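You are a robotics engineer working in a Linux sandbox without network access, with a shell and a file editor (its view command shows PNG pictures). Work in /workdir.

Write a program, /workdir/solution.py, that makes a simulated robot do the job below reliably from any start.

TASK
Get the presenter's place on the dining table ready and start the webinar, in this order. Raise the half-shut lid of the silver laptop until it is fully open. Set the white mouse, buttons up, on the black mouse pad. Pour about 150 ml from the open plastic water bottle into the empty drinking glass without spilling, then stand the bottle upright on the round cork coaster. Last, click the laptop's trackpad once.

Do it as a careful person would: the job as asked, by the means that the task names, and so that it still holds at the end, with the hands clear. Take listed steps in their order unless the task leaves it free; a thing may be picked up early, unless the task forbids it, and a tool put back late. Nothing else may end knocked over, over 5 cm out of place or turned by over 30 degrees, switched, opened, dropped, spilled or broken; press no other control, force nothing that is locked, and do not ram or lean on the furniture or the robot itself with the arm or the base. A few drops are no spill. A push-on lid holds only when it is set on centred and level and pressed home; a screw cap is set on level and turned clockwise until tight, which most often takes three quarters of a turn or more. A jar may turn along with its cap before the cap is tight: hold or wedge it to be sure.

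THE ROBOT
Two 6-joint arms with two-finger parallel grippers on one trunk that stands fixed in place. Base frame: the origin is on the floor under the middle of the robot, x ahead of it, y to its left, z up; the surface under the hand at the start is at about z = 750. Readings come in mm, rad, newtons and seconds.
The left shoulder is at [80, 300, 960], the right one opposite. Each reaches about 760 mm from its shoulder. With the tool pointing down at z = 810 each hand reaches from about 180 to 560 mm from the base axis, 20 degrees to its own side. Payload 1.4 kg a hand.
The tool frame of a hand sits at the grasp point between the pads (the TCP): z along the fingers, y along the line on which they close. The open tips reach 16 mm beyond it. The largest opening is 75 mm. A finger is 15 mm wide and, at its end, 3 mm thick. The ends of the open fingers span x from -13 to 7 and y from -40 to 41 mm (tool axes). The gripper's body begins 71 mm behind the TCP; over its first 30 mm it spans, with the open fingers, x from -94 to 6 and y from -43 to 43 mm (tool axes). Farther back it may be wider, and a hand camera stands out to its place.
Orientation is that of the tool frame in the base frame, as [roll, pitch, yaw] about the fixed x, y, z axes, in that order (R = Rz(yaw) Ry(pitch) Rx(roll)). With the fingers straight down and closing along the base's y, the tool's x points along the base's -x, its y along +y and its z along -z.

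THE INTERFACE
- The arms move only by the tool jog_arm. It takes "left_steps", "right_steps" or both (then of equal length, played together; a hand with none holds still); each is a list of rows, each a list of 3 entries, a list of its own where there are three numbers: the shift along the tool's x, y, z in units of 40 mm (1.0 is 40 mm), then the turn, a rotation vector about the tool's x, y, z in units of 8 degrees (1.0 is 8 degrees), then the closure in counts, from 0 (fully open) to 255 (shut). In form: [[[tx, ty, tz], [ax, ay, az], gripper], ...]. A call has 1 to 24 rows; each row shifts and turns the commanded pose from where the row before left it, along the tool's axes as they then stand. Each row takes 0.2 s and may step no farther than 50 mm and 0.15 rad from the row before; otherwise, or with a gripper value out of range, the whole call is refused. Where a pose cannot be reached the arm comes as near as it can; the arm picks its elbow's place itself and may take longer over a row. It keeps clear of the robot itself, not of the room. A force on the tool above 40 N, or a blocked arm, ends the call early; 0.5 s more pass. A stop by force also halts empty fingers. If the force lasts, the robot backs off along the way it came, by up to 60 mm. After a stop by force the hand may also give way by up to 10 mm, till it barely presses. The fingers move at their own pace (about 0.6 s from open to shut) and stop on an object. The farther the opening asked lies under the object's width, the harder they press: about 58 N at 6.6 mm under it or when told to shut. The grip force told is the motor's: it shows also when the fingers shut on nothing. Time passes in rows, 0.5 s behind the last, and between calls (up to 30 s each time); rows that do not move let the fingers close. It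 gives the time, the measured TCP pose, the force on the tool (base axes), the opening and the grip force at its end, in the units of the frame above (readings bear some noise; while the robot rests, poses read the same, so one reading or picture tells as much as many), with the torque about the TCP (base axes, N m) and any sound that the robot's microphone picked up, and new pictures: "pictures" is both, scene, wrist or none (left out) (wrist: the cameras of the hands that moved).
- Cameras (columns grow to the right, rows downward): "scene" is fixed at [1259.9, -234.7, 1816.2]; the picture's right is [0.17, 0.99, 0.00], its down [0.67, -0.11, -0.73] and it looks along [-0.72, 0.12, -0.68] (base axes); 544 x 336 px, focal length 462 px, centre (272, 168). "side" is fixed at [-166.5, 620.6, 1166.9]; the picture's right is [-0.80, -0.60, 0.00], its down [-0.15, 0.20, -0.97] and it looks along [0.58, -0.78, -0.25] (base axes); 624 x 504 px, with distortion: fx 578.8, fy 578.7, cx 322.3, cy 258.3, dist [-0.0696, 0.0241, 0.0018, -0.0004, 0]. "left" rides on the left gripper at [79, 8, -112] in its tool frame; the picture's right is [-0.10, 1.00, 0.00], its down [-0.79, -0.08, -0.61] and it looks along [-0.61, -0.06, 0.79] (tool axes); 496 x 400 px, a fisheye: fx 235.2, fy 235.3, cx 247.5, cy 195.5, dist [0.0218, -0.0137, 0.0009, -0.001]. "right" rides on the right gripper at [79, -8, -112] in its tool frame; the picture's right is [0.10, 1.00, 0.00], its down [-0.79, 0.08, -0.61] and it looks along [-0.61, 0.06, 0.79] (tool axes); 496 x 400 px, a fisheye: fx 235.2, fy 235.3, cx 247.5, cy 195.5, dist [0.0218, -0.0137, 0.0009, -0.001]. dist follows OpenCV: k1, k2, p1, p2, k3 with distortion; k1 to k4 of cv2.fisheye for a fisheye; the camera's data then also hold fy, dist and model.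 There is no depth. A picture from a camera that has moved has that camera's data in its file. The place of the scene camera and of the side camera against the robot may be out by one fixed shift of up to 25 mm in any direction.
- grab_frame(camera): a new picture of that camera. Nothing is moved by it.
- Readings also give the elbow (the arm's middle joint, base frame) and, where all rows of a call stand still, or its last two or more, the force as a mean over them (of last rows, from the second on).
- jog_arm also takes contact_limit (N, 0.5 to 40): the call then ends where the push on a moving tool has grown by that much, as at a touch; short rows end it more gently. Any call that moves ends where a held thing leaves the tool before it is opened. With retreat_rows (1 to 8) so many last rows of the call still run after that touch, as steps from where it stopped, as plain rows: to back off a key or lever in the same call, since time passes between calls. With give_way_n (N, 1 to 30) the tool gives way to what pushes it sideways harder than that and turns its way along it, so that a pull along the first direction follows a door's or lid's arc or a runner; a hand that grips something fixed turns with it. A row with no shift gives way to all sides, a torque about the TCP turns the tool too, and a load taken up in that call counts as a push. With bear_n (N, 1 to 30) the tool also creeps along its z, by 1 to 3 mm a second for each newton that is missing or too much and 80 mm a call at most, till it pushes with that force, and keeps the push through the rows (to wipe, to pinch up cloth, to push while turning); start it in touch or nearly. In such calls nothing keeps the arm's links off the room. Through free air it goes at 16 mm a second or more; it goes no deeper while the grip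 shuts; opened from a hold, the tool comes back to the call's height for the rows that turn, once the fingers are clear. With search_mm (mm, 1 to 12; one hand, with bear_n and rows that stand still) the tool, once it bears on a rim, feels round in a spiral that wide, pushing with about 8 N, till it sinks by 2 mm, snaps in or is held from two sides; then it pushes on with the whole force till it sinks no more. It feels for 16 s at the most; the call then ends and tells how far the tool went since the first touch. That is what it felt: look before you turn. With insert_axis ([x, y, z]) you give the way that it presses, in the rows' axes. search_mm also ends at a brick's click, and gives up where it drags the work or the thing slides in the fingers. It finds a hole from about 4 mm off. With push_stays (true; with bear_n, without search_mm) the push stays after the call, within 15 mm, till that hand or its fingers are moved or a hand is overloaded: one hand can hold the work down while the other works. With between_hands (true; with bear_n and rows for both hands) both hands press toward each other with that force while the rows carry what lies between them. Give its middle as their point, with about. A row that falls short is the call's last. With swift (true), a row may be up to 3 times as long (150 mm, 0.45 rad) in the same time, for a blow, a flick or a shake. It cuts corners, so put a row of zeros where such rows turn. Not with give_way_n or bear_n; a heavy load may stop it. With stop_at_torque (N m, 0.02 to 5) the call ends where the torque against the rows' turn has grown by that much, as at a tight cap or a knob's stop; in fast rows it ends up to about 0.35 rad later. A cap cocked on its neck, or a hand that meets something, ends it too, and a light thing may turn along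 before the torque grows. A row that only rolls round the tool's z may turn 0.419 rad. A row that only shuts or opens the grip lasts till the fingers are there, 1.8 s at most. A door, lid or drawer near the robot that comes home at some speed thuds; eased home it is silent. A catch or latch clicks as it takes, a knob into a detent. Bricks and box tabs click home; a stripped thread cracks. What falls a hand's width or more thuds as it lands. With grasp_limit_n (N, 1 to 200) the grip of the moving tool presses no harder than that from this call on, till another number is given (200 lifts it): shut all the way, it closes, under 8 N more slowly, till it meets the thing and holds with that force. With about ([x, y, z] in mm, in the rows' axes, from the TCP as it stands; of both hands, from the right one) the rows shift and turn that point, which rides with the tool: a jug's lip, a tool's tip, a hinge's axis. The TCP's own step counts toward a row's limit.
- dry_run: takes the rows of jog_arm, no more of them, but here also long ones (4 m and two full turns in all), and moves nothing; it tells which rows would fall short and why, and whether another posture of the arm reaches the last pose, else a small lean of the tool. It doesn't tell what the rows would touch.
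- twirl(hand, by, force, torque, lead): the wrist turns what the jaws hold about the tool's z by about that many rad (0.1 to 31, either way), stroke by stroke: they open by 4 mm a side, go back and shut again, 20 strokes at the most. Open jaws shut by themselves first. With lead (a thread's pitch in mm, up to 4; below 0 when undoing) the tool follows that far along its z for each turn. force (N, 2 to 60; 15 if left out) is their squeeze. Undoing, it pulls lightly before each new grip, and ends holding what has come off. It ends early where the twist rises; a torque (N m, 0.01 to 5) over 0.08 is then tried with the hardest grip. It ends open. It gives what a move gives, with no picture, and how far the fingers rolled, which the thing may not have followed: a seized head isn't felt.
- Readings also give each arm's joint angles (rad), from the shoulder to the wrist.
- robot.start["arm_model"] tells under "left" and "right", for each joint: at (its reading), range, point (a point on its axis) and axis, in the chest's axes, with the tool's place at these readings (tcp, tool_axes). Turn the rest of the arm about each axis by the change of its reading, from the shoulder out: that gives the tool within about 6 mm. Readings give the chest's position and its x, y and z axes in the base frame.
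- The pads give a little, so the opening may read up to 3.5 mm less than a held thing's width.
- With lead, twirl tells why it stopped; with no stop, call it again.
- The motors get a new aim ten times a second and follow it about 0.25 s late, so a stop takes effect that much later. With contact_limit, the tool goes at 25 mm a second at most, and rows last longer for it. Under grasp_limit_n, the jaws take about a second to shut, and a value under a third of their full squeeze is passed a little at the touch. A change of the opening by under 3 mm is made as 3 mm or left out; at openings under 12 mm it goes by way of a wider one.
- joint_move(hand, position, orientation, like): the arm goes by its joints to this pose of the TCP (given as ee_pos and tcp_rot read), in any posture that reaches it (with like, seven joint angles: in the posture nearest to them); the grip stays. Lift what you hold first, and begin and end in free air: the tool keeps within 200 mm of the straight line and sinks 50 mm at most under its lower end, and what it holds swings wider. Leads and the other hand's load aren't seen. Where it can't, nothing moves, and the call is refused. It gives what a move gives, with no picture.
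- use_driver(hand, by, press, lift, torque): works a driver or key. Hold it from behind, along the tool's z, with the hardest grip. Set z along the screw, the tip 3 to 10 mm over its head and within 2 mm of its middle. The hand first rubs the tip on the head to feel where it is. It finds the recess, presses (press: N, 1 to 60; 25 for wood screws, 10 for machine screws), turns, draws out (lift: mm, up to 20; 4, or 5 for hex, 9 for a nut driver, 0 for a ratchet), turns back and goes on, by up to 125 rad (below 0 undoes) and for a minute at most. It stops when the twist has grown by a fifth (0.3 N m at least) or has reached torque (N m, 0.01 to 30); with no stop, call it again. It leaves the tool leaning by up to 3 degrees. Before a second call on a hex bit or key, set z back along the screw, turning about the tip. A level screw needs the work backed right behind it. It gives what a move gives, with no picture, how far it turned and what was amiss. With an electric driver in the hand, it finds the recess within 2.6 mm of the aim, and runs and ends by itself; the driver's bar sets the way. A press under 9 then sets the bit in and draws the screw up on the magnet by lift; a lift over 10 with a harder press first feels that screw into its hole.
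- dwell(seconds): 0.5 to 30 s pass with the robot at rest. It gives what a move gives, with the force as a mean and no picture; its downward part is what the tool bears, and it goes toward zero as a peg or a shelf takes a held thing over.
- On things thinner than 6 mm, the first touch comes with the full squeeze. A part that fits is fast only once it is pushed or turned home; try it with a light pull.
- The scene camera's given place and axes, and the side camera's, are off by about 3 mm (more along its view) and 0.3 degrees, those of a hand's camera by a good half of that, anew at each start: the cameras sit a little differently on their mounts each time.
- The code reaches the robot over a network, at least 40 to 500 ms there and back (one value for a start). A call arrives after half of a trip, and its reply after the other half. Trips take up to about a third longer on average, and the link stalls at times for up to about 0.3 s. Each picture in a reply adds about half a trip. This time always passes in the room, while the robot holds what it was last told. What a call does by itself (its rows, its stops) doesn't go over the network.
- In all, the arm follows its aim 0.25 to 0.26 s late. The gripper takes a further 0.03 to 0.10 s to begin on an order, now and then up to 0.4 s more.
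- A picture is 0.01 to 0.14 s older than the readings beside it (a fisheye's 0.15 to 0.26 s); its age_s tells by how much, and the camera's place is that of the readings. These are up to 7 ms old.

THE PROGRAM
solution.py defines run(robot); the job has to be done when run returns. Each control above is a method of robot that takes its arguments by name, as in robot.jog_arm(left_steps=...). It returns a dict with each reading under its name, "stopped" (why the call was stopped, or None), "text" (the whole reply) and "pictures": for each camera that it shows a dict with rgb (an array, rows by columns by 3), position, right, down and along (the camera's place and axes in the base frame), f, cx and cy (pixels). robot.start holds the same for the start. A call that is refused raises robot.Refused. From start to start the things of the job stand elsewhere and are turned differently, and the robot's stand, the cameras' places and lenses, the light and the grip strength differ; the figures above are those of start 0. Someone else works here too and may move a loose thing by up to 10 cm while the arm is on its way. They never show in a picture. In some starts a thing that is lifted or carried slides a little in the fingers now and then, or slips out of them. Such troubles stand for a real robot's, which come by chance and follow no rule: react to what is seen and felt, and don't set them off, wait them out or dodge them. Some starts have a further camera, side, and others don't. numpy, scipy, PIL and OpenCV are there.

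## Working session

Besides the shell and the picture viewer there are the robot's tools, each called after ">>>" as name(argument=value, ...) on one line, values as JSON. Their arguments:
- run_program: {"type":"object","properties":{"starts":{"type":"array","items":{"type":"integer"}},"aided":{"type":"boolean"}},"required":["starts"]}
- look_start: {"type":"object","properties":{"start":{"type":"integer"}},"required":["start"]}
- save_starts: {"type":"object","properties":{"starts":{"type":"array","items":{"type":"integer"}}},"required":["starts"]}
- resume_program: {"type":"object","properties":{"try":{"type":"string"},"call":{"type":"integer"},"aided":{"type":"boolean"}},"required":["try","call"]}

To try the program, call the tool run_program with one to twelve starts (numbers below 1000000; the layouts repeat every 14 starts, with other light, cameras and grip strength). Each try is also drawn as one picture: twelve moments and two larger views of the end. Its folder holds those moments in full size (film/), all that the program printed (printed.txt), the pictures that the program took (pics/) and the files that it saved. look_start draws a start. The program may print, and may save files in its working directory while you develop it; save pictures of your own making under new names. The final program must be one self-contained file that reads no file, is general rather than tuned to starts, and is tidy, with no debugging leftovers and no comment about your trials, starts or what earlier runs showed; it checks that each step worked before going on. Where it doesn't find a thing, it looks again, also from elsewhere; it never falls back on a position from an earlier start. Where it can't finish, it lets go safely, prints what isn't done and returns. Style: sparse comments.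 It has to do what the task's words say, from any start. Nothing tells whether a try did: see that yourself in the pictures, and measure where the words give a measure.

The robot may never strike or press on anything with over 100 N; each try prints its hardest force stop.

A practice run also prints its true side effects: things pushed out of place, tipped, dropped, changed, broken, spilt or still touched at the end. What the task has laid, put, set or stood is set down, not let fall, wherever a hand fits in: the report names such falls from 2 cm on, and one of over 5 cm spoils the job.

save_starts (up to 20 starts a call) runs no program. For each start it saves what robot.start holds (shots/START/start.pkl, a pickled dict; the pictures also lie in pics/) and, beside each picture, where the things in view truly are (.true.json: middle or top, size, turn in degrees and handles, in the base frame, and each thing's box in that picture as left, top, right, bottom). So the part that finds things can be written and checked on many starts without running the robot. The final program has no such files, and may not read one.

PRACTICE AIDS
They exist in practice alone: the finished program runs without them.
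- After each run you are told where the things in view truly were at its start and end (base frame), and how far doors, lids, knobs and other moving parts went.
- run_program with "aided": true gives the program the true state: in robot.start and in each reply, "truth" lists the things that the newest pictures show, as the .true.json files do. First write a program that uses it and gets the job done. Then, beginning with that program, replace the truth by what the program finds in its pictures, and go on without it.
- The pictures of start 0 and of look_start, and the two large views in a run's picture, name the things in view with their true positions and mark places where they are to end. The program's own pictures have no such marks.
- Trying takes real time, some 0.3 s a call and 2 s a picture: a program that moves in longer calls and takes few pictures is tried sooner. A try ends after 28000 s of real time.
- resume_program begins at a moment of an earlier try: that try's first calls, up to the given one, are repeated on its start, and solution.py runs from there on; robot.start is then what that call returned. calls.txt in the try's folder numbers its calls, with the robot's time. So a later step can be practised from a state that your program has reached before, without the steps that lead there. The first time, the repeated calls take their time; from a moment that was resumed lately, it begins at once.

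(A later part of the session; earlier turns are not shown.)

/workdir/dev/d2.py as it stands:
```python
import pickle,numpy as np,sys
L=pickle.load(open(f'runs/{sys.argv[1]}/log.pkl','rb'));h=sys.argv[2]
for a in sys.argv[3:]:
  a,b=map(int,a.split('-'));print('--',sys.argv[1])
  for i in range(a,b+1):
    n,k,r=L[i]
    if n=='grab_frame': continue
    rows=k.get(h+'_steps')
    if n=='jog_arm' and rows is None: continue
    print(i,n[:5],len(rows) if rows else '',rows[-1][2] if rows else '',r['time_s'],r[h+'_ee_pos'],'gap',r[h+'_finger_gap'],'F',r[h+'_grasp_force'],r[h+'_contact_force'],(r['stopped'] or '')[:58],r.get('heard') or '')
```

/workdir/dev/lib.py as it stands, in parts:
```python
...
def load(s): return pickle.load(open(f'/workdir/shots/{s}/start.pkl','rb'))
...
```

>>> run_program(starts=[0,2,4,8,10,13], aided=true)

```text
start 0: the program ran to its end; ended at 585 s after 540 calls; force stops 0; side effects: none; picture: runs/041_start0/film.png
truly, at the start (base frame, mm): laptop lid middle [596.0, 61.0, 847.0], turned to 44.8 degrees (shut 0.0, open 105.0); computer mouse middle [275.0, -55.0, 764.0], turned -47.0 degrees; mouse pad middle [324.0, 152.0, 762.0], turned 0.0 degrees; water bottle middle [566.0, -298.0, 856.0], turned -83.0 degrees; drinking glass middle [282.0, -175.0, 805.0], turned 102.0 degrees; cork coaster middle [371.0, -409.0, 753.0], turned -109.0 degrees; trackpad middle [651.0, 159.0, 765.0], slid to -0.0 (shut 0.0, open 1.0); right arrow key middle [506.0, 165.0, 764.0], slid to -0.0 (shut 0.0, open 2.0); down arrow key middle [523.0, 155.0, 764.0], slid to -0.0 (shut 0.0, open 2.0); right shift key middle [507.0, 142.0, 764.0], slid to -0.0 (shut 0.0, open 2.0); enter key middle [493.0, 128.0, 764.0], slid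 to -0.0 (shut 0.0, open 2.0); backslash key middle [478.0, 115.0, 764.0], slid to -0.0 (shut 0.0, open 2.0); up arrow key middle [539.0, 146.0, 764.0], slid to -0.0 (shut 0.0, open 2.0); lid middle [550.0, -450.0, 756.0], turned 0.0 degrees; right bracket key middle [495.0, 105.0, 764.0], slid to -0.0 (shut 0.0, open 2.0); delete key middle [473.0, 95.0, 764.0], slid to -0.0 (shut 0.0, open 2.0)
truly, at the end (base frame, mm): laptop lid middle [540.0, -38.0, 870.0], turned to 106.3 degrees (shut 0.0, open 105.0); computer mouse middle [319.0, 133.0, 768.0], turned -75.0 degrees; mouse pad middle [324.0, 152.0, 762.0], turned 0.0 degrees; water bottle middle [372.0, -412.0, 862.0], turned -81.0 degrees; drinking glass middle [282.0, -175.0, 805.0], turned 102.0 degrees; cork coaster middle [371.0, -409.0, 753.0], turned -109.0 degrees; trackpad middle [652.0, 157.0, 766.0], slid to -0.0 (shut 0.0, open 1.0); left mouse button middle [340.0, 155.0, 771.0], slid to -0.0 (shut 0.0, open 1.0); mouse wheel middle [343.0, 140.0, 772.0], turned to -0.0 degrees (shut 0.0, open 360.0); right mouse button middle [348.0, 125.0, 771.0], slid to -0.0 (shut 0.0, open 1.0); right arrow key middle [506.0, 164.0, 765.0], slid to -0.0 (shut 0.0, open 2.0); backslash key middle [478.0, 114.0, 765.0], slid to -0.0 (shut 0.0, open 2.0); enter key middle [493.0, 127.0, 765.0], slid to -0.0 (shut 0.0, open 2.0); right shift key middle [507.0, 141.0, 765.0], slid to -0.0 (shut 0.0, open 2.0); delete key middle [472.0, 95.0, 765.0], slid to -0.0 (shut 0.0, open 2.0); down arrow key middle [523.0, 154.0, 765.0], slid to -0.0 (shut 0.0, open 2.0)
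truly, parts that move: laptop lid turns from 0 (shut) to 105 (open) degrees: 44.8 at the start, 44.8 to 106.3 on the way, 106.3 at the end; trackpad slides from 0 (shut) to 1 (open) mm: -0 at the start, -0 to 1 on the way, -0 at the end; right arrow key slides from 0 (shut) to 2 (open) mm: -0 at the start, -0 to -0 on the way, -0 at the end; down arrow key slides from 0 (shut) to 2 (open) mm: -0 at the start, -0 to -0 on the way, -0 at the end; right shift key slides from 0 (shut) to 2 (open) mm: -0 at the start, -0 to -0 on the way, -0 at the end; enter key slides from 0 (shut) to 2 (open) mm: -0 at the start, -0 to -0 on the way, -0 at the end; backslash key slides from 0 (shut) to 2 (open) mm: -0 at the start, -0 to -0 on the way, -0 at the end; up arrow key slides from 0 (shut) to 2 (open) mm: -0 at the start, -0 to -0 on the way, -0 at the end
Trying anew to set the mouse on its pad: the mouse has slipped
Trying anew to pour the water: the bottle has slipped
Trying anew to stand the bottle on the coaster: the bottle has slid in the fingers
All done, with about 148 ml in the glass.

start 2: the program ran to its end; ended at 649 s after 544 calls; force stops 0; side effects: none; picture: runs/041_start2/film.png
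truly, at the start (base frame, mm): laptop lid middle [546.0, 161.0, 847.0], turned to 44.8 degrees (shut 0.0, open 105.0); computer mouse middle [240.0, 8.0, 764.0], turned 126.0 degrees; mouse pad middle [274.0, 252.0, 762.0], turned 0.0 degrees; water bottle middle [451.0, -99.0, 856.0], turned 70.0 degrees; drinking glass middle [242.0, -152.0, 805.0], turned -115.0 degrees; cork coaster middle [348.0, -339.0, 753.0], turned 43.0 degrees; trackpad middle [601.0, 259.0, 765.0], slid to -0.0 (shut 0.0, open 1.0); lid middle [500.0, -350.0, 756.0], turned 0.0 degrees; backslash key middle [428.0, 215.0, 764.0], slid to -0.0 (shut 0.0, open 2.0); right arrow key middle [456.0, 265.0, 764.0], slid to -0.0 (shut 0.0, open 2.0); enter key middle [443.0, 228.0, 764.0], slid to -0.0 (shut 0.0, open 2.0); right shift key middle [457.0, 242.0, 764.0], slid to -0.0 (shut 0.0, open 2.0); down arrow key middle [473.0, 255.0, 764.0], slid to -0.0 (shut 0.0, open 2.0); quote key middle [466.0, 215.0, 764.0], slid to -0.0 (shut 0.0, open 2.0); up arrow key middle [489.0, 246.0, 764.0], slid to -0.0 (shut 0.0, open 2.0); slash key middle [484.0, 227.0, 764.0], slid to -0.0 (shut 0.0, open 2.0)
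truly, at the end (base frame, mm): laptop lid middle [492.0, 60.0, 869.0], turned to 107.2 degrees (shut 0.0, open 105.0); computer mouse middle [266.0, 231.0, 768.0], turned -163.0 degrees; mouse pad middle [274.0, 252.0, 762.0], turned 0.0 degrees; water bottle middle [348.0, -338.0, 862.0], turned 16.0 degrees; drinking glass middle [242.0, -152.0, 805.0], turned -115.0 degrees; cork coaster middle [348.0, -339.0, 753.0], turned 43.0 degrees; trackpad middle [602.0, 258.0, 766.0], slid to -0.0 (shut 0.0, open 1.0); mouse wheel middle [274.0, 207.0, 772.0], turned to 0.0 degrees (shut 0.0, open 360.0); left mouse button middle [289.0, 211.0, 771.0], slid to -0.0 (shut 0.0, open 1.0); right mouse button middle [259.0, 202.0, 771.0], slid to -0.0 (shut 0.0, open 1.0); right arrow key middle [457.0, 262.0, 765.0], slid to -0.0 (shut 0.0, open 2.0); power key middle [412.0, 180.0, 765.0], slid to -0.0 (shut 0.0, open 2.0); delete key middle [424.0, 193.0, 765.0], slid to -0.0 (shut 0.0, open 2.0); enter key middle [445.0, 225.0, 765.0], slid to -0.0 (shut 0.0, open 2.0); right shift key middle [458.0, 240.0, 765.0], slid to -0.0 (shut 0.0, open 2.0); right bracket key middle [446.0, 203.0, 765.0], slid to -0.0 (shut 0.0, open 2.0)
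truly, parts that move: laptop lid turns from 0 (shut) to 105 (open) degrees: 44.8 at the start, 44.8 to 107.2 on the way, 107.2 at the end; trackpad slides from 0 (shut) to 1 (open) mm: -0 at the start, -0 to 1 on the way, -0 at the end; backslash key slides from 0 (shut) to 2 (open) mm: -0 at the start, -0 to -0 on the way, -0 at the end; right arrow key slides from 0 (shut) to 2 (open) mm: -0 at the start, -0 to -0 on the way, -0 at the end; enter key slides from 0 (shut) to 2 (open) mm: -0 at the start, -0 to -0 on the way, -0 at the end; right shift key slides from 0 (shut) to 2 (open) mm: -0 at the start, -0 to -0 on the way, -0 at the end; down arrow key slides from 0 (shut) to 2 (open) mm: -0 at the start, -0 to -0 on the way, -0 at the end; quote key slides from 0 (shut) to 2 (open) mm: -0 at the start, -0 to -0 on the way, -0 at the end
Trying anew to set the mouse on its pad: the mouse has slipped
Trying anew to set the mouse on its pad: the mouse has slipped
Trying anew to pour the water: the bottle has slipped
All done, with about 154 ml in the glass.

start 4: the program ran to its end; ended at 276 s after 149 calls; force stops 0; side effects: mouse on the floor; mouse was dropped, not set down; picture: runs/041_start4/film.png
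truly, at the start (base frame, mm): laptop lid middle [646.0, 111.0, 847.0], turned to 44.8 degrees (shut 0.0, open 105.0); computer mouse middle [326.0, -26.0, 764.0], turned -59.0 degrees; mouse pad middle [374.0, 202.0, 762.0], turned 0.0 degrees; water bottle middle [532.0, -190.0, 856.0], turned 126.0 degrees; drinking glass middle [340.0, -179.0, 805.0], turned 161.0 degrees; cork coaster middle [349.0, -312.0, 753.0], turned 30.0 degrees; trackpad middle [701.0, 209.0, 765.0], slid to -0.0 (shut 0.0, open 1.0); right arrow key middle [556.0, 215.0, 764.0], slid to -0.0 (shut 0.0, open 2.0); backslash key middle [528.0, 165.0, 764.0], slid to -0.0 (shut 0.0, open 2.0); enter key middle [543.0, 178.0, 764.0], slid to -0.0 (shut 0.0, open 2.0); right shift key middle [557.0, 192.0, 764.0], slid to -0.0 (shut 0.0, open 2.0); down arrow key middle [573.0, 205.0, 764.0], slid to -0.0 (shut 0.0, open 2.0); delete key middle [523.0, 145.0, 764.0], slid to -0.0 (shut 0.0, open 2.0); quote key middle [566.0, 165.0, 764.0], slid to -0.0 (shut 0.0, open 2.0); up arrow key middle [589.0, 196.0, 764.0], slid to -0.0 (shut 0.0, open 2.0); slash key middle [584.0, 177.0, 764.0], slid to -0.0 (shut 0.0, open 2.0)
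truly, at the end (base frame, mm): laptop lid middle [588.0, 9.0, 869.0], turned to 107.9 degrees (shut 0.0, open 105.0); computer mouse middle [306.0, 200.0, 14.0], turned 148.0 degrees; mouse pad middle [374.0, 202.0, 762.0], turned 0.0 degrees; water bottle middle [532.0, -190.0, 856.0], turned 126.0 degrees; drinking glass middle [340.0, -179.0, 805.0], turned 161.0 degrees; cork coaster middle [349.0, -312.0, 753.0], turned 30.0 degrees; trackpad middle [701.0, 207.0, 766.0], slid to -0.0 (shut 0.0, open 1.0); backslash key middle [527.0, 163.0, 765.0], slid to -0.0 (shut 0.0, open 2.0); power key middle [510.0, 132.0, 765.0], slid to -0.0 (shut 0.0, open 2.0); delete key middle [522.0, 144.0, 765.0], slid to -0.0 (shut 0.0, open 2.0); right arrow key middle [556.0, 213.0, 765.0], slid to -0.0 (shut 0.0, open 2.0); enter key middle [543.0, 176.0, 765.0], slid to -0.0 (shut 0.0, open 2.0); right shift key middle [557.0, 191.0, 765.0], slid to -0.0 (shut 0.0, open 2.0); right bracket key middle [544.0, 154.0, 765.0], slid to -0.0 (shut 0.0, open 2.0); louder key middle [527.0, 122.0, 765.0], slid to -0.0 (shut 0.0, open 2.0); down arrow key middle [572.0, 204.0, 765.0], slid to -0.0 (shut 0.0, open 2.0)
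truly, parts that move: laptop lid turns from 0 (shut) to 105 (open) degrees: 44.8 at the start, 44.8 to 107.9 on the way, 107.9 at the end; trackpad slides from 0 (shut) to 1 (open) mm: -0 at the start, -0 to -0 on the way, -0 at the end; right arrow key slides from 0 (shut) to 2 (open) mm: -0 at the start, -0 to -0 on the way, -0 at the end; backslash key slides from 0 (shut) to 2 (open) mm: -0 at the start, -0 to -0 on the way, -0 at the end; enter key slides from 0 (shut) to 2 (open) mm: -0 at the start, -0 to -0 on the way, -0 at the end; right shift key slides from 0 (shut) to 2 (open) mm: -0 at the start, -0 to -0 on the way, -0 at the end; down arrow key slides from 0 (shut) to 2 (open) mm: -0 at the start, -0 to -0 on the way, -0 at the end; delete key slides from 0 (shut) to 2 (open) mm: -0 at the start, -0 to -0 on the way, -0 at the end
Trying anew to set the mouse on its pad: the mouse has slipped
Stopped: the mouse was not found
Not done: set the mouse on its pad; pour the water; stand the bottle on the coaster; click the trackpad

start 8: the program ran to its end; ended at 702 s after 564 calls; force stops 0; side effects: none; picture: runs/041_start8/film.png
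truly, at the start (base frame, mm): laptop lid middle [596.0, 111.0, 847.0], turned to 44.8 degrees (shut 0.0, open 105.0); computer mouse middle [268.0, 0.0, 764.0], turned 167.0 degrees; mouse pad middle [324.0, 202.0, 762.0], turned 0.0 degrees; water bottle middle [574.0, -183.0, 856.0], turned -166.0 degrees; drinking glass middle [406.0, -123.0, 805.0], turned 131.0 degrees; cork coaster middle [384.0, -264.0, 753.0], turned 116.0 degrees; trackpad middle [651.0, 209.0, 765.0], slid to -0.0 (shut 0.0, open 1.0); right arrow key middle [506.0, 215.0, 764.0], slid to -0.0 (shut 0.0, open 2.0); right shift key middle [507.0, 192.0, 764.0], slid to -0.0 (shut 0.0, open 2.0); enter key middle [493.0, 178.0, 764.0], slid to -0.0 (shut 0.0, open 2.0); down arrow key middle [523.0, 205.0, 764.0], slid to -0.0 (shut 0.0, open 2.0); backslash key middle [478.0, 165.0, 764.0], slid to -0.0 (shut 0.0, open 2.0); delete key middle [473.0, 145.0, 764.0], slid to -0.0 (shut 0.0, open 2.0); right bracket key middle [495.0, 155.0, 764.0], slid to -0.0 (shut 0.0, open 2.0); up arrow key middle [539.0, 196.0, 764.0], slid to -0.0 (shut 0.0, open 2.0); quote key middle [516.0, 165.0, 764.0], slid to -0.0 (shut 0.0, open 2.0)
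truly, at the end (base frame, mm): laptop lid middle [539.0, 10.0, 869.0], turned to 107.3 degrees (shut 0.0, open 105.0); computer mouse middle [318.0, 185.0, 768.0], turned -75.0 degrees; mouse pad middle [324.0, 202.0, 762.0], turned 0.0 degrees; water bottle middle [384.0, -267.0, 862.0], turned -151.0 degrees; drinking glass middle [406.0, -123.0, 805.0], turned 131.0 degrees; cork coaster middle [384.0, -264.0, 753.0], turned 116.0 degrees; trackpad middle [651.0, 207.0, 766.0], slid to -0.0 (shut 0.0, open 1.0); left mouse button middle [339.0, 206.0, 771.0], slid to -0.0 (shut 0.0, open 1.0); right mouse button middle [347.0, 176.0, 771.0], slid to -0.0 (shut 0.0, open 1.0); backslash key middle [477.0, 164.0, 765.0], slid to -0.0 (shut 0.0, open 2.0); right arrow key middle [506.0, 214.0, 765.0], slid to -0.0 (shut 0.0, open 2.0); enter key middle [493.0, 177.0, 765.0], slid to -0.0 (shut 0.0, open 2.0); power key middle [460.0, 132.0, 765.0], slid to -0.0 (shut 0.0, open 2.0); delete key middle [472.0, 145.0, 765.0], slid to -0.0 (shut 0.0, open 2.0); right shift key middle [507.0, 191.0, 765.0], slid to -0.0 (shut 0.0, open 2.0); right bracket key middle [494.0, 154.0, 765.0], slid to -0.0 (shut 0.0, open 2.0)
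truly, parts that move: laptop lid turns from 0 (shut) to 105 (open) degrees: 44.8 at the start, 44.8 to 107.3 on the way, 107.3 at the end; trackpad slides from 0 (shut) to 1 (open) mm: -0 at the start, -0 to 1 on the way, -0 at the end; right arrow key slides from 0 (shut) to 2 (open) mm: -0 at the start, -0 to -0 on the way, -0 at the end; right shift key slides from 0 (shut) to 2 (open) mm: -0 at the start, -0 to -0 on the way, -0 at the end; enter key slides from 0 (shut) to 2 (open) mm: -0 at the start, -0 to -0 on the way, -0 at the end; down arrow key slides from 0 (shut) to 2 (open) mm: -0 at the start, -0 to -0 on the way, -0 at the end; backslash key slides from 0 (shut) to 2 (open) mm: -0 at the start, -0 to -0 on the way, -0 at the end; delete key slides from 0 (shut) to 2 (open) mm: -0 at the start, -0 to -0 on the way, -0 at the end
Trying anew to set the mouse on its pad: the mouse has slipped
Trying anew to pour the water: the bottle has slipped
Trying anew to pour the water: the glass is out of sight
Trying anew to pour the water: the glass is out of sight
Trying anew to pour the water: the glass is out of sight
Trying anew to pour the water: the glass is out of sight
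All done, with about 148 ml in the glass.

start 10: the program ran to its end; ended at 499 s after 416 calls; force stops 0; side effects: none; picture: runs/041_start10/film.png
truly, at the start (base frame, mm): laptop lid middle [596.0, 161.0, 847.0], turned to 44.8 degrees (shut 0.0, open 105.0); computer mouse middle [303.0, 6.0, 764.0], turned 23.0 degrees; mouse pad middle [324.0, 252.0, 762.0], turned 0.0 degrees; water bottle middle [543.0, -84.0, 856.0], turned -47.0 degrees; drinking glass middle [306.0, -156.0, 805.0], turned -18.0 degrees; cork coaster middle [447.0, -231.0, 753.0], turned 160.0 degrees; trackpad middle [651.0, 259.0, 765.0], slid to -0.0 (shut 0.0, open 1.0); right arrow key middle [506.0, 265.0, 764.0], slid to -0.0 (shut 0.0, open 2.0); enter key middle [493.0, 228.0, 764.0], slid to -0.0 (shut 0.0, open 2.0); right shift key middle [507.0, 242.0, 764.0], slid to -0.0 (shut 0.0, open 2.0); down arrow key middle [523.0, 255.0, 764.0], slid to -0.0 (shut 0.0, open 2.0); up arrow key middle [539.0, 246.0, 764.0], slid to -0.0 (shut 0.0, open 2.0); slash key middle [534.0, 227.0, 764.0], slid to -0.0 (shut 0.0, open 2.0); lid middle [550.0, -350.0, 756.0], turned 0.0 degrees; left arrow key middle [556.0, 237.0, 764.0], slid to -0.0 (shut 0.0, open 2.0); laptop middle [617.0, 199.0, 758.0], turned 151.0 degrees
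truly, at the end (base frame, mm): laptop lid middle [539.0, 62.0, 870.0], turned to 106.5 degrees (shut 0.0, open 105.0); computer mouse middle [317.0, 235.0, 768.0], turned 45.0 degrees; mouse pad middle [324.0, 252.0, 762.0], turned 0.0 degrees; water bottle middle [447.0, -230.0, 862.0], turned -97.0 degrees; drinking glass middle [306.0, -156.0, 805.0], turned -18.0 degrees; cork coaster middle [447.0, -231.0, 753.0], turned 159.0 degrees; trackpad middle [651.0, 257.0, 766.0], slid to -0.0 (shut 0.0, open 1.0); right mouse button middle [309.0, 264.0, 771.0], slid to -0.0 (shut 0.0, open 1.0); left mouse button middle [287.0, 242.0, 771.0], slid to -0.0 (shut 0.0, open 1.0); power key middle [460.0, 182.0, 765.0], slid to -0.0 (shut 0.0, open 2.0); delete key middle [472.0, 195.0, 765.0], slid to -0.0 (shut 0.0, open 2.0); enter key middle [493.0, 227.0, 765.0], slid to -0.0 (shut 0.0, open 2.0); right arrow key middle [506.0, 264.0, 765.0], slid to -0.0 (shut 0.0, open 2.0); right shift key middle [507.0, 241.0, 765.0], slid to -0.0 (shut 0.0, open 2.0); right bracket key middle [494.0, 204.0, 765.0], slid to -0.0 (shut 0.0, open 2.0); louder key middle [477.0, 172.0, 765.0], slid to -0.0 (shut 0.0, open 2.0)
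truly, parts that move: laptop lid turns from 0 (shut) to 105 (open) degrees: 44.8 at the start, 44.8 to 106.5 on the way, 106.5 at the end; trackpad slides from 0 (shut) to 1 (open) mm: -0 at the start, -0 to 1 on the way, -0 at the end; right arrow key slides from 0 (shut) to 2 (open) mm: -0 at the start, -0 to -0 on the way, -0 at the end; enter key slides from 0 (shut) to 2 (open) mm: -0 at the start, -0 to -0 on the way, -0 at the end; right shift key slides from 0 (shut) to 2 (open) mm: -0 at the start, -0 to -0 on the way, -0 at the end; down arrow key slides from 0 (shut) to 2 (open) mm: -0 at the start, -0 to -0 on the way, -0 at the end; up arrow key slides from 0 (shut) to 2 (open) mm: -0 at the start, -0 to -0 on the way, -0 at the end; slash key slides from 0 (shut) to 2 (open) mm: -0 at the start, -0 to -0 on the way, -0 at the end
Trying anew to set the mouse on its pad: the mouse has slipped
All done, with about 148 ml in the glass.

start 13: the program ran to its end; ended at 637 s after 399 calls; force stops 0; side effects: water bottle tipped; spilled 49 ml or g; water bottle was dropped, not set down; something was spilt; picture: runs/041_start13/film.png
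truly, at the start (base frame, mm): laptop lid middle [646.0, 161.0, 847.0], turned to 44.8 degrees (shut 0.0, open 105.0); computer mouse middle [347.0, 22.0, 764.0], turned -86.0 degrees; mouse pad middle [374.0, 252.0, 762.0], turned 0.0 degrees; water bottle middle [556.0, -56.0, 856.0], turned -10.0 degrees; drinking glass middle [355.0, -73.0, 805.0], turned 137.0 degrees; cork coaster middle [334.0, -254.0, 753.0], turned -7.0 degrees; trackpad middle [701.0, 259.0, 765.0], slid to -0.0 (shut 0.0, open 1.0); backslash key middle [528.0, 215.0, 764.0], slid to -0.0 (shut 0.0, open 2.0); right arrow key middle [556.0, 265.0, 764.0], slid to -0.0 (shut 0.0, open 2.0); enter key middle [543.0, 228.0, 764.0], slid to -0.0 (shut 0.0, open 2.0); right shift key middle [557.0, 242.0, 764.0], slid to -0.0 (shut 0.0, open 2.0); right bracket key middle [545.0, 205.0, 764.0], slid to -0.0 (shut 0.0, open 2.0); down arrow key middle [573.0, 255.0, 764.0], slid to -0.0 (shut 0.0, open 2.0); quote key middle [566.0, 215.0, 764.0], slid to -0.0 (shut 0.0, open 2.0); up arrow key middle [589.0, 246.0, 764.0], slid to -0.0 (shut 0.0, open 2.0); slash key middle [584.0, 227.0, 764.0], slid to -0.0 (shut 0.0, open 2.0)
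truly, at the end (base frame, mm): laptop lid middle [589.0, 61.0, 869.0], turned to 107.1 degrees (shut 0.0, open 105.0); computer mouse middle [371.0, 233.0, 768.0], turned -89.0 degrees; mouse pad middle [374.0, 251.0, 762.0], turned 0.0 degrees; water bottle middle [434.0, -112.0, 782.0], turned -46.0 degrees; drinking glass middle [355.0, -73.0, 805.0], turned 137.0 degrees; cork coaster middle [335.0, -257.0, 753.0], turned -9.0 degrees; trackpad middle [701.0, 257.0, 766.0], slid to -0.0 (shut 0.0, open 1.0); left mouse button middle [396.0, 249.0, 771.0], slid to -0.0 (shut 0.0, open 1.0); right mouse button middle [397.0, 218.0, 771.0], slid to -0.0 (shut 0.0, open 1.0); power key middle [510.0, 182.0, 765.0], slid to -0.0 (shut 0.0, open 2.0); backslash key middle [527.0, 214.0, 765.0], slid to -0.0 (shut 0.0, open 2.0); delete key middle [522.0, 195.0, 765.0], slid to -0.0 (shut 0.0, open 2.0); enter key middle [543.0, 227.0, 765.0], slid to -0.0 (shut 0.0, open 2.0); right arrow key middle [556.0, 264.0, 765.0], slid to -0.0 (shut 0.0, open 2.0); louder key middle [527.0, 172.0, 765.0], slid to -0.0 (shut 0.0, open 2.0); right bracket key middle [544.0, 204.0, 765.0], slid to -0.0 (shut 0.0, open 2.0)
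truly, parts that move: laptop lid turns from 0 (shut) to 105 (open) degrees: 44.8 at the start, 44.8 to 107.1 on the way, 107.1 at the end; trackpad slides from 0 (shut) to 1 (open) mm: -0 at the start, -0 to -0 on the way, -0 at the end; backslash key slides from 0 (shut) to 2 (open) mm: -0 at the start, -0 to -0 on the way, -0 at the end; right arrow key slides from 0 (shut) to 2 (open) mm: -0 at the start, -0 to -0 on the way, -0 at the end; enter key slides from 0 (shut) to 2 (open) mm: -0 at the start, -0 to -0 on the way, -0 at the end; right shift key slides from 0 (shut) to 2 (open) mm: -0 at the start, -0 to -0 on the way, -0 at the end; right bracket key slides from 0 (shut) to 2 (open) mm: -0 at the start, -0 to -0 on the way, -0 at the end; down arrow key slides from 0 (shut) to 2 (open) mm: -0 at the start, -0 to -0 on the way, -0 at the end
Trying anew to set the mouse on its pad: the mouse has slipped
Trying anew to stand the bottle on the coaster: the bottle has slipped
Stopped: the bottle was not found
Not done: stand the bottle on the coaster; click the trackpad
```

```bash
cd /workdir; sed -n 14,30p runs/041_start4/trace.txt | cut -c1-150; n=$(grep -m1 INJECT runs/041_start4/trace.txt | cut -d' ' -f1); python3 dev/d2.py 041_start4 left $((n-6))-$((n+8)); echo; grep -n -A22 "INJECT bottle" runs/041_start13/trace.txt | grep -v " update " | sed 's/lap .*pad [-0-9,]*//' | cut -c1-170 | tail -48
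```

```text
90 check ('mouse',) lap -3,-1 106.5/107.9; bot -4,-0; gla -2,-1; mou -2,-2; coa -2,1; pad -1,-1 [1s]
95 reach ('left', 'mouse') err [-0.4  0.5 -1.5] [4s]
97 take ('left', 'mouse') gap 56.6 weigh 0.27 z 797 [781.0, 810.0] [0s]
102 check () lap -3,-1 106.5/107.9; bot -4,-0; gla -2,-1; coa -2,1; pad -1,-1 [1s]
102 INJECT mouse 1
103 HEARD click, click, thud, click
103 carry !! Again the mouse has slipped 
103 move_mouse !! Again the mouse has slipped 
147 seek !! Trouble the mouse was not found 
-- 041_start4
96 jog_a 3 255 158.9 [326.1, -21.4, 766.9] gap 56.6 F 16.6 [-1.8, 0.7, 1.1]  
97 jog_a 14 255 162.5 [323.7, -19.3, 799.9] gap 56.6 F 16.2 [0.5, 0.5, -2.8]  
98 jog_a 8 255 165.3 [274.4, 48.7, 796.9] gap 56.6 F 15.9 [1.6, -3.5, -1.6]  
103 jog_a 8 255 171.8 [248.8, 122.1, 799.0] gap 24.7 F 0.0 [-2.5, 1.6, -0.4]  click, click, thud, click
104 jog_a 8 255 174.2 [248.3, 122.6, 884.9] gap 0.0 F 45.5 [-0.3, -0.2, -2.4]  
105 jog_a 3 0 176.6 [248.5, 122.1, 885.4] gap 74.5 F 0.0 [-0.2, 0.3, -1.1]  
106 jog_a 10 0 179.5 [262.3, 318.0, 1048.7] gap 74.5 F 0.0 [0.4, -1.2, -1.6]  
108 jog_a 8 0 183.6 [165.0, 208.2, 989.3] gap 74.5 F 0.1 [1.6, 1.1, 1.0]  
110 jog_a 8 0 186.8 [257.7, 315.4, 1048.3] gap 74.5 F 0.2 [-0.7, -1.1, -2.6]  

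45:208 INJECT bottle 0
46-215 check () ; mou -6,-1 [1s]
47-215 sight_grip 21.6 [106.3  13.7] tilt 3.6 load 0.39 true 4 err [-3.3 -2.8  0.7] [2s]
48-220 check () ; mou -6,-1 [1s]
49-220 sight_grip 20.5 [106.5  13.4] tilt 2.5 load 0.39 true 4 err [-3.7 -1.4 -0.2] [2s]
50-225 check () ; mou -6,-1 [1s]
51-225 sight_grip 21.7 [106.3  14.2] tilt 4.2 load 0.39 true 4 err [-4.  -2.   1.1] [2s]
52-230 check () ; mou -6,-1 [1s]
53-230 sight_grip 21.9 [106.1  14.1] tilt 4.5 load 0.39 true 4 err [-4.  -1.5 -0.1] [2s]
54-235 check () ; mou -6,-1 [1s]
55-235 sight_grip 21.9 [106.4  14.7] tilt 4.4 load 0.39 true 4 err [-3.7 -1.6  0.4] [2s]
56-240 check () ; mou -6,-1 [1s]
57-240 sight_grip 21.9 [106.6  14. ] tilt 4.4 load 0.39 true 4 err [-4.  -1.1  0.8] [2s]
58-245 check () ; mou -6,-1 [1s]
59-245 sight_grip 22.1 [106.   13.9] tilt 4.6 load 0.39 true 4 err [-4.1 -0.9  0.8] [2s]
60-245 carry err [ 2.2 -1.5 -3.2] [20s]
61-250 check () ; mou -6,-1 [1s]
62-255 check ('glass',) ; mou -6,-1 [1s]
63-260 check ('glass',) ; mou -6,-1 [1s]
64-260 sight_grip 22.6 [108.1  15.4] tilt 43.8 load 0.39 true 44 err [-3.7 -1.1  1.1] [2s]
--
101:342 INJECT bottle 1
102-343 carry !! Again the bottle has slipped 
103-343 stand_bottle !! Again the bottle has slipped 
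104-347 sight_grip -22.9 [188.9  32.9] tilt 43.6 load 0.23 true 90 err [-126.8 -184.    56.8] [3s]
105-352 sight_grip -22.9 [193.5  35.2] tilt 43.7 load 0.00 true 90 err [-129.1 -188.9   54.6] [2s]
106-352 right_bottle END t=517.3 [2s]
107-397 seek !! Trouble the bottle was not found 
```

View /workdir/runs/041_start4/film.png

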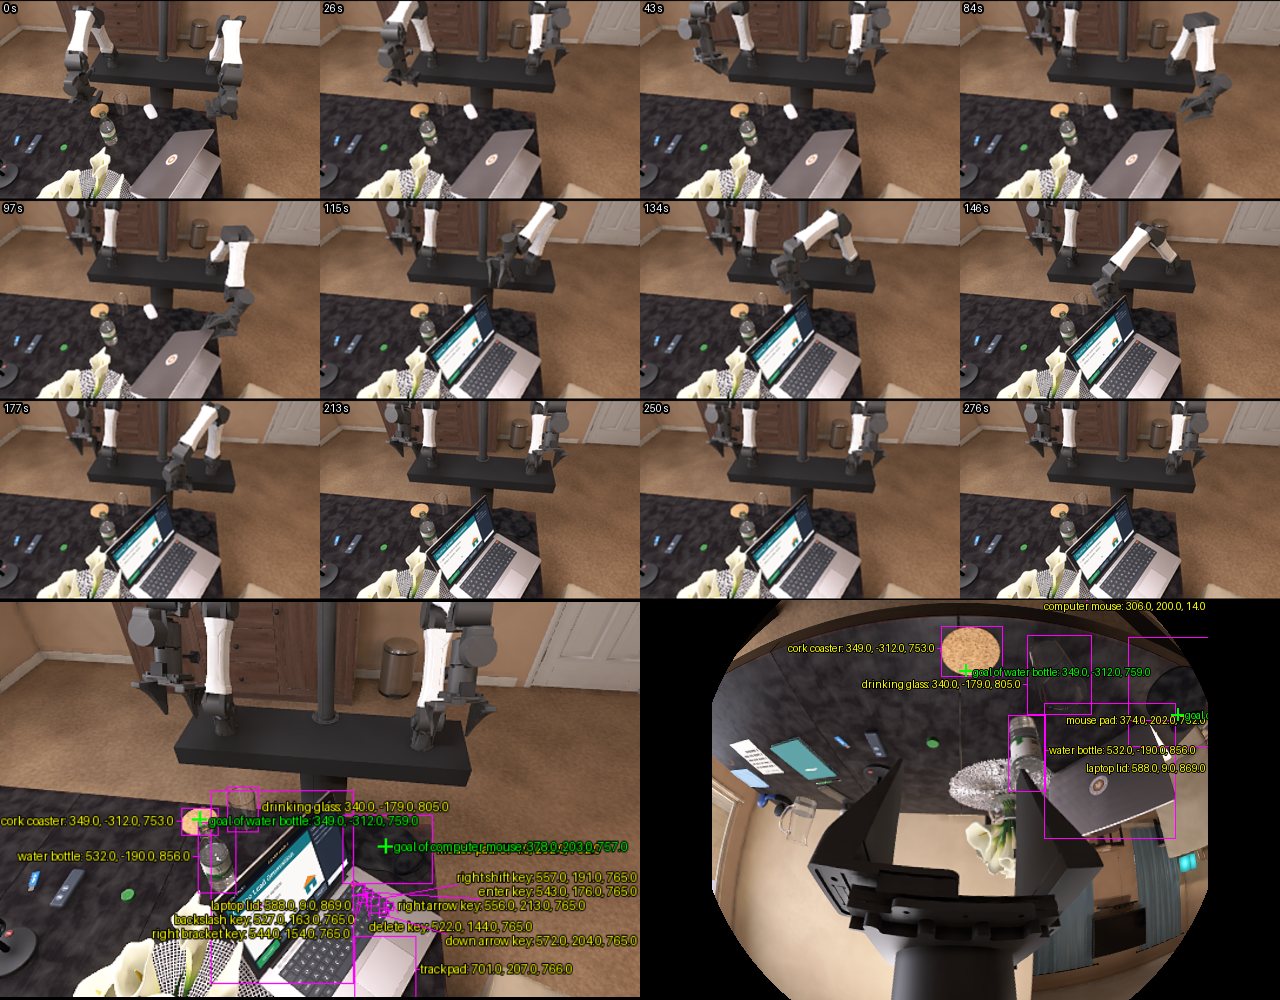

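```bash
cd /workdir && export OMP_NUM_THREADS=1 OPENBLAS_NUM_THREADS=1; python3 dev/d2.py 041_start13 right 325-350; sed -n 90,101p runs/041_start13/trace.txt | sed 's/lap .*pad [-0-9,]*//' | cut -c1-170; python3 - <<'E'
import pickle,numpy as np,cv2
L=pickle.load(open('/workdir/runs/041_start13/log.pkl','rb'))
print(L[343][1]); 
for i in (342,343): print([ (t['centre'],t['tilt']) for t in L[i][2].get('truth') or [] if t['name']=='water bottle'])
rows=[]
for rng in (range(338,343),range(343,349)):
    ims=[cv2.resize(np.asarray(p['rgb'])[:,:,::-1],(400,300)) for i in rng for c,p in (L[i][2].get('pictures') or {}).items()][:3]
    rows.append(np.hstack(ims))
cv2.imwrite('/workdir/view/a.png',np.vstack(rows))
E
for s in 0 2 8 10; do echo == $s; grep -A9 "INJECT bottle" runs/041_start$s/trace.txt | grep -E "INJECT|sight_grip|!!|right_b" | cut -c1-110 | head -22; done
```

```text
-- 041_start13
326 jog_a 21 255 482.9 [368.4, -156.7, 886.6] gap 60.8 F 32.8 [-0.7, 0.1, 0.5]  
338 jog_a 5 255 502.1 [359.5, -188.9, 877.5] gap 60.8 F 33.6 [1.4, 0.8, -4.4]  
343 jog_a 4 255 511.6 [354.6, -219.8, 883.4] gap 0.0 F 46.0 [0.0, 0.4, -1.8]  
348 joint   517.3 [354.8, -219.7, 883.5] gap 0.0 F 46.1 [-0.6, 0.3, -1.0]  
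313 update 54.0 wet True t 463.2 tilt 87 [0s]
315 update 57.0 wet True t 465.1 tilt 88 [0s]
317 update 58.5 wet True t 467.0 tilt 88 [0s]
319 update 60.5 wet True t 468.8 tilt 88 [0s]
321 update 60.5 wet True t 472.1 tilt 50 [0s]
325 sight_grip 21.7 [108.   14.9] tilt 50.1 load 0.39 true 50 err [-3.4 -1.2  0.4] [3s]
326 pour END t=482.9 [40s]
330 sight_grip 22.2 [106.4  14.4] tilt 2.3 load 0.23 true 2 err [-3.3 -1.6  0.7] [3s]
337 check ('coaster',) ; mou -6,-1 [1s]
342 check () ; mou -6,-1 [1s]
342 sight_grip 21.6 [106.5  14.2] tilt 1.1 load 0.23 true 1 err [-3.4 -1.1  0.2] [2s]
342 INJECT bottle 1
{'right_steps': [[[0.1116462790399835, -0.05627690669957193, -0.1935265225178172], [0.00173456739317085, 0.011775551685342198, 0.013359015216601202], 24], [[0.20440683595484027, -0.10093823658913437, -0.3571974060485823], [0.0017689872228281898, 0.017196540206316807, 0.028345754987734395], 24], [[0.09935051498009374, -0.048304734511478514, -0.17442797207018582], [0.00046645680497167826, 0.006390411293211173, 0.01573082040084762], 24], [[0.0, 0.0, 0.0], [0.0, 0.0, 0.0], 255]]}
[([351.0, -199.0, 885.0], 1)]
[([434.0, -112.0, 782.0], 90)]
== 0
203 INJECT bottle 1
204 carry !! Again the bottle has slipped 
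204 pour !! Again the bottle has slipped 
208 sight_grip 16.4 [157.   38.1] tilt 5.6 load 0.32 true 7 err [-3.4  0.7 -0.2] [2s]
213 sight_grip 16.0 [156.5  37. ] tilt 5.9 load 0.00 true 7 err [-2.8  0.3 -0.3] [2s]
218 sight_grip 14.9 [155.8  35.1] tilt 1.2 load 0.00 true 2 err [-1.1  1.   0.8] [2s]
218 right_bottle END t=262.1 [5s]
398 INJECT bottle 1
403 sight_grip 18.0 [140.9   3.8] tilt 1.5 load 0.30 true 14 err [-0.2 -2.7 -2.1] [2s]
403 carry !! Again the bottle has slid in the fingers 
403 stand_bottle !! Again the bottle has slid in the fingers 
407 sight_grip 18.2 [140.9   4. ] tilt 1.6 load 0.30 true 14 err [-0.2 -3.  -2.2] [3s]
412 sight_grip 18.1 [140.8   3.8] tilt 1.5 load 0.00 true 14 err [-0.2 -3.  -2. ] [3s]
417 sight_grip 17.8 [141.1   4.4] tilt 10.5 load 0.00 true 3 err [-0.8 -3.2 -2.6] [3s]
417 right_bottle END t=443.6 [5s]
== 2
275 INJECT bottle 1
276 carry !! Again the bottle has slipped 
276 pour !! Again the bottle has slipped 
280 sight_grip 18.5 [159.8  36.9] tilt 2.5 load 0.45 true 4 err [-4.  -3.2  0.5] [3s]
285 sight_grip 18.8 [168.   40.6] tilt 1.4 load 0.00 true 4 err [-4.7 -3.7 -1.6] [3s]
285 right_bottle END t=364.0 [3s]
357 INJECT bottle 0
363 sight_grip 19.1 [106.3  14.5] tilt 1.0 load 0.44 true 1 err [-2.7 -1.7 -1.1] [2s]
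378 sight_grip 20.1 [107.1  15.2] tilt 43.4 load 0.44 true 44 err [-3.1 -2.4 -0.7] [2s]
== 8
202 INJECT bottle 1
203 carry !! Again the bottle has slipped 
203 pour !! Again the bottle has slipped 
207 sight_grip 15.6 [165.6  41.2] tilt 3.3 load 0.41 true 4 err [-4.5 -0.1 -1.5] [2s]
212 sight_grip 15.0 [165.7  41.6] tilt 3.6 load 0.00 true 4 err [-4.3  0.8 -0.5] [2s]
212 right_bottle END t=279.2 [2s]
507 INJECT bottle 0
513 sight_grip 21.8 [104.4  14. ] tilt 0.5 load 0.32 true 1 err [-3.2 -0.3  0.5] [2s]
518 sight_grip 21.6 [104.8  14. ] tilt 0.3 load 0.32 true 0 err [-2.5  0.4  0.1] [2s]
== 10
217 INJECT bottle 0
224 sight_grip 18.8 [106.8  13.1] tilt 0.2 load 0.40 true 1 err [-2.8  0.  -1.6] [2s]
229 sight_grip 17.6 [107.5  14.1] tilt 1.2 load 0.40 true 1 err [-2.3  0.3 -1.8] [2s]
234 sight_grip 18.0 [106.9  12.9] tilt 0.8 load 0.40 true 1 err [-2.5 -1.2 -0.9] [2s]
239 sight_grip 17.8 [106.8  12.9] tilt 1.0 load 0.40 true 1 err [-2.  -0.9  0.4] [2s]
353 INJECT bottle 0
359 sight_grip 18.0 [107.6  14.1] tilt 1.7 load 0.26 true 1 err [-3.3 -0.6 -1.3] [2s]
364 sight_grip 17.7 [107.4  14. ] tilt 1.6 load 0.26 true 2 err [-3.  -0.9 -1. ] [2s]
369 sight_grip 18.0 [107.8  14.5] tilt 2.1 load 0.26 true 2 err [-4.2 -1.  -1.5] [2s]
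```

View /workdir/view/a.png

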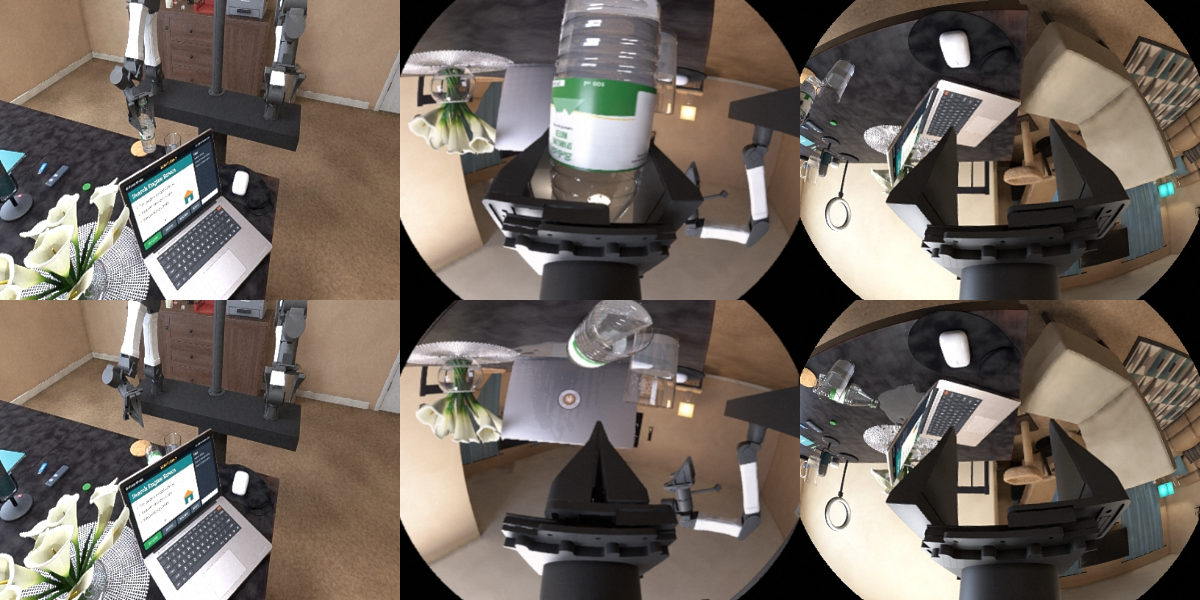

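```bash
cd /workdir && grep -v " update " runs/041_start8/trace.txt | sed -n '/right_bottle/,/pour END/p' | sed 's/lap [-0-9,]* [0-9./]*; //' | cut -c1-150 | head -70
```

```text
212 right_bottle END t=279.2 [2s]
227 seek ('bottle',) gla -3,2; coa -2,-0; pad -2,-1; mou -4,-2; bot -2,-1 [2s]
231 check ('glass', 'bottle') gla -3,-1; coa -2,-0; pad -2,-1; mou -4,-2; bot -3,-1 [1s]
231 plan_bottle ['right', [0.31, 105.0, 14.0], 0.57, 0] [2s]
237 check () gla -3,-1; coa -2,-0; pad -2,-1; mou -4,-2; bot -3,-1 [1s]
242 check ('bottle',) gla -3,-1; coa -2,-0; pad -2,-1; mou -4,-2; bot -3,-0 [1s]
248 check ('bottle',) gla -3,-1; coa -2,-0; pad -2,-1; mou -4,-2; bot -3,-0 [1s]
252 reach ('right', 'bottle') err [0.2 0.1 0.1] [4s]
257 take ('right', 'bottle') gap 60.8 weigh 0.36 z 864 [761.0, 980.0] [0s]
261 sight_grip 19.6 [103.8  13.4] tilt 4.5 load 0.36 true 5 err [-2.5 -0.4  0.7] [2s]
261 plan_pour [ 90. -30.] cost 2.9 eye [-89.1 224.5 151. ] [1s]
269 check () gla -3,-1; coa -2,-0; pad -2,-1; mou -4,-2 [1s]
269 sight_grip 19.2 [104.   13.1] tilt 1.7 load 0.37 true 2 err [-2.8 -1.   0.2] [2s]
274 check () gla -3,-1; coa -2,-0; pad -2,-1; mou -4,-2 [1s]
274 sight_grip 19.6 [103.6  12.9] tilt 1.0 load 0.37 true 2 err [-2.5 -0.9  0.4] [2s]
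279 check () gla -3,-1; coa -2,-0; pad -2,-1; mou -4,-2 [1s]
279 sight_grip 19.8 [103.4  12.8] tilt 1.1 load 0.37 true 2 err [-2.1 -0.6  1.1] [2s]
284 check () gla -3,-1; coa -2,-0; pad -2,-1; mou -4,-2 [1s]
284 sight_grip 19.3 [103.8  13.3] tilt 1.4 load 0.37 true 2 err [-3.  -0.5  0.8] [2s]
284 carry err [-0.6 -0.1 -5.9] [13s]
289 check !! Again the glass is out of sight ('glass',) gla -3,-1; coa -2,-0; pad -2,-1; mou -4,-2
289 pour !! Again the glass is out of sight 
293 sight_grip 19.2 [103.7  13.1] tilt 1.5 load 0.37 true 2 err [-2.3 -0.3  0.6] [3s]
306 seek ('glass',) gla -5,1; coa -2,-0; pad -2,-1; mou -4,-2 [2s]
310 check ('glass',) gla -4,1; coa -2,-0; pad -2,-1; mou -4,-2 [1s]
310 plan_pour [ 90. -30.] cost 2.4 eye [-106.9  188.8  143.5] [1s]
315 check () gla -4,1; coa -2,-0; pad -2,-1; mou -4,-2 [1s]
315 sight_grip 19.9 [103.5  13.2] tilt 0.7 load 0.37 true 1 err [-2.6 -0.1  0.9] [2s]
315 carry err [-1.4 -1.3 -7. ] [3s]
320 check () gla -4,1; coa -2,-0; pad -2,-1; mou -4,-2 [1s]
325 check !! Again the glass is out of sight ('glass',) gla -4,1; coa -2,-0; pad -2,-1; mou -4,-2
325 pour !! Again the glass is out of sight 
329 sight_grip 20.1 [103.5  13.2] tilt 0.7 load 0.37 true 1 err [-3.  0.  1.] [3s]
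341 seek ('glass',) gla -4,1; coa -2,-0; pad -2,-1; mou -4,-2 [2s]
345 check ('glass',) gla -4,1; coa -2,-0; pad -2,-1; mou -4,-2 [1s]
345 plan_pour [ 90. -30.] cost 3.0 eye [-93.4 246.4 161.7] [1s]
350 check () gla -4,1; coa -2,-0; pad -2,-1; mou -4,-2 [1s]
350 sight_grip 20.1 [103.7  13.4] tilt 1.3 load 0.37 true 2 err [-2.8  0.3  1. ] [2s]
350 carry err [-4.  -0.7 -7.5] [3s]
355 check !! Again the glass is out of sight ('glass',) gla -4,1; coa -2,-0; pad -2,-1; mou -4,-2
355 pour !! Again the glass is out of sight 
359 sight_grip 19.7 [103.8  13.6] tilt 1.4 load 0.37 true 1 err [-2.7  0.3  0.5] [3s]
371 seek ('glass',) gla -5,1; coa -2,-0; pad -2,-1; mou -4,-2 [2s]
375 check ('glass',) gla -4,1; coa -2,-0; pad -2,-1; mou -4,-2 [1s]
375 plan_pour [ 90. -30.] cost 3.0 eye [-80.2 213.2 129.6] [1s]
380 check () gla -4,1; coa -2,-0; pad -2,-1; mou -4,-2 [2s]
380 sight_grip 20.5 [103.3  13.3] tilt 0.6 load 0.37 true 1 err [-3.   0.4  0.4] [2s]
380 carry err [-1.9 -1.1 -5.6] [3s]
386 check !! Again the glass is out of sight ('glass',) gla -4,1; coa -2,-0; pad -2,-1; mou -4,-2
386 pour !! Again the glass is out of sight 
390 sight_grip 20.4 [103.4  13.4] tilt 0.5 load 0.37 true 1 err [-2.9  0.4  0.6] [3s]
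402 seek ('glass',) gla -4,1; coa -2,-0; pad -2,-1; mou -4,-2 [2s]
406 check ('glass',) gla -4,1; coa -2,-0; pad -2,-1; mou -4,-2 [1s]
406 plan_pour [ 90. -30.] cost 2.5 eye [-85.3 184.8 151.2] [1s]
411 check () gla -4,1; coa -2,-0; pad -2,-1; mou -4,-2 [2s]
411 sight_grip 20.5 [104.1  14. ] tilt 1.0 load 0.37 true 1 err [-2.3  0.1  1.2] [2s]
411 carry err [-3.2 -0.6 -5.8] [4s]
416 check () gla -4,1; coa -2,-0; pad -2,-1; mou -4,-2 [1s]
421 check ('glass',) gla -3,2; coa -2,-0; pad -2,-1; mou -4,-2 [1s]
426 check ('glass',) gla -3,3; coa -2,-0; pad -2,-1; mou -4,-2 [1s]
426 sight_grip 19.8 [104.7  13.2] tilt 44.7 load 0.37 true 44 err [-2.3  0.5 -0.9] [2s]
495 sight_grip 20.0 [104.8  13.8] tilt 49.3 load 0.37 true 49 err [-2.2 -0.  -0.2] [2s]
496 pour END t=619.9 [16s]
```

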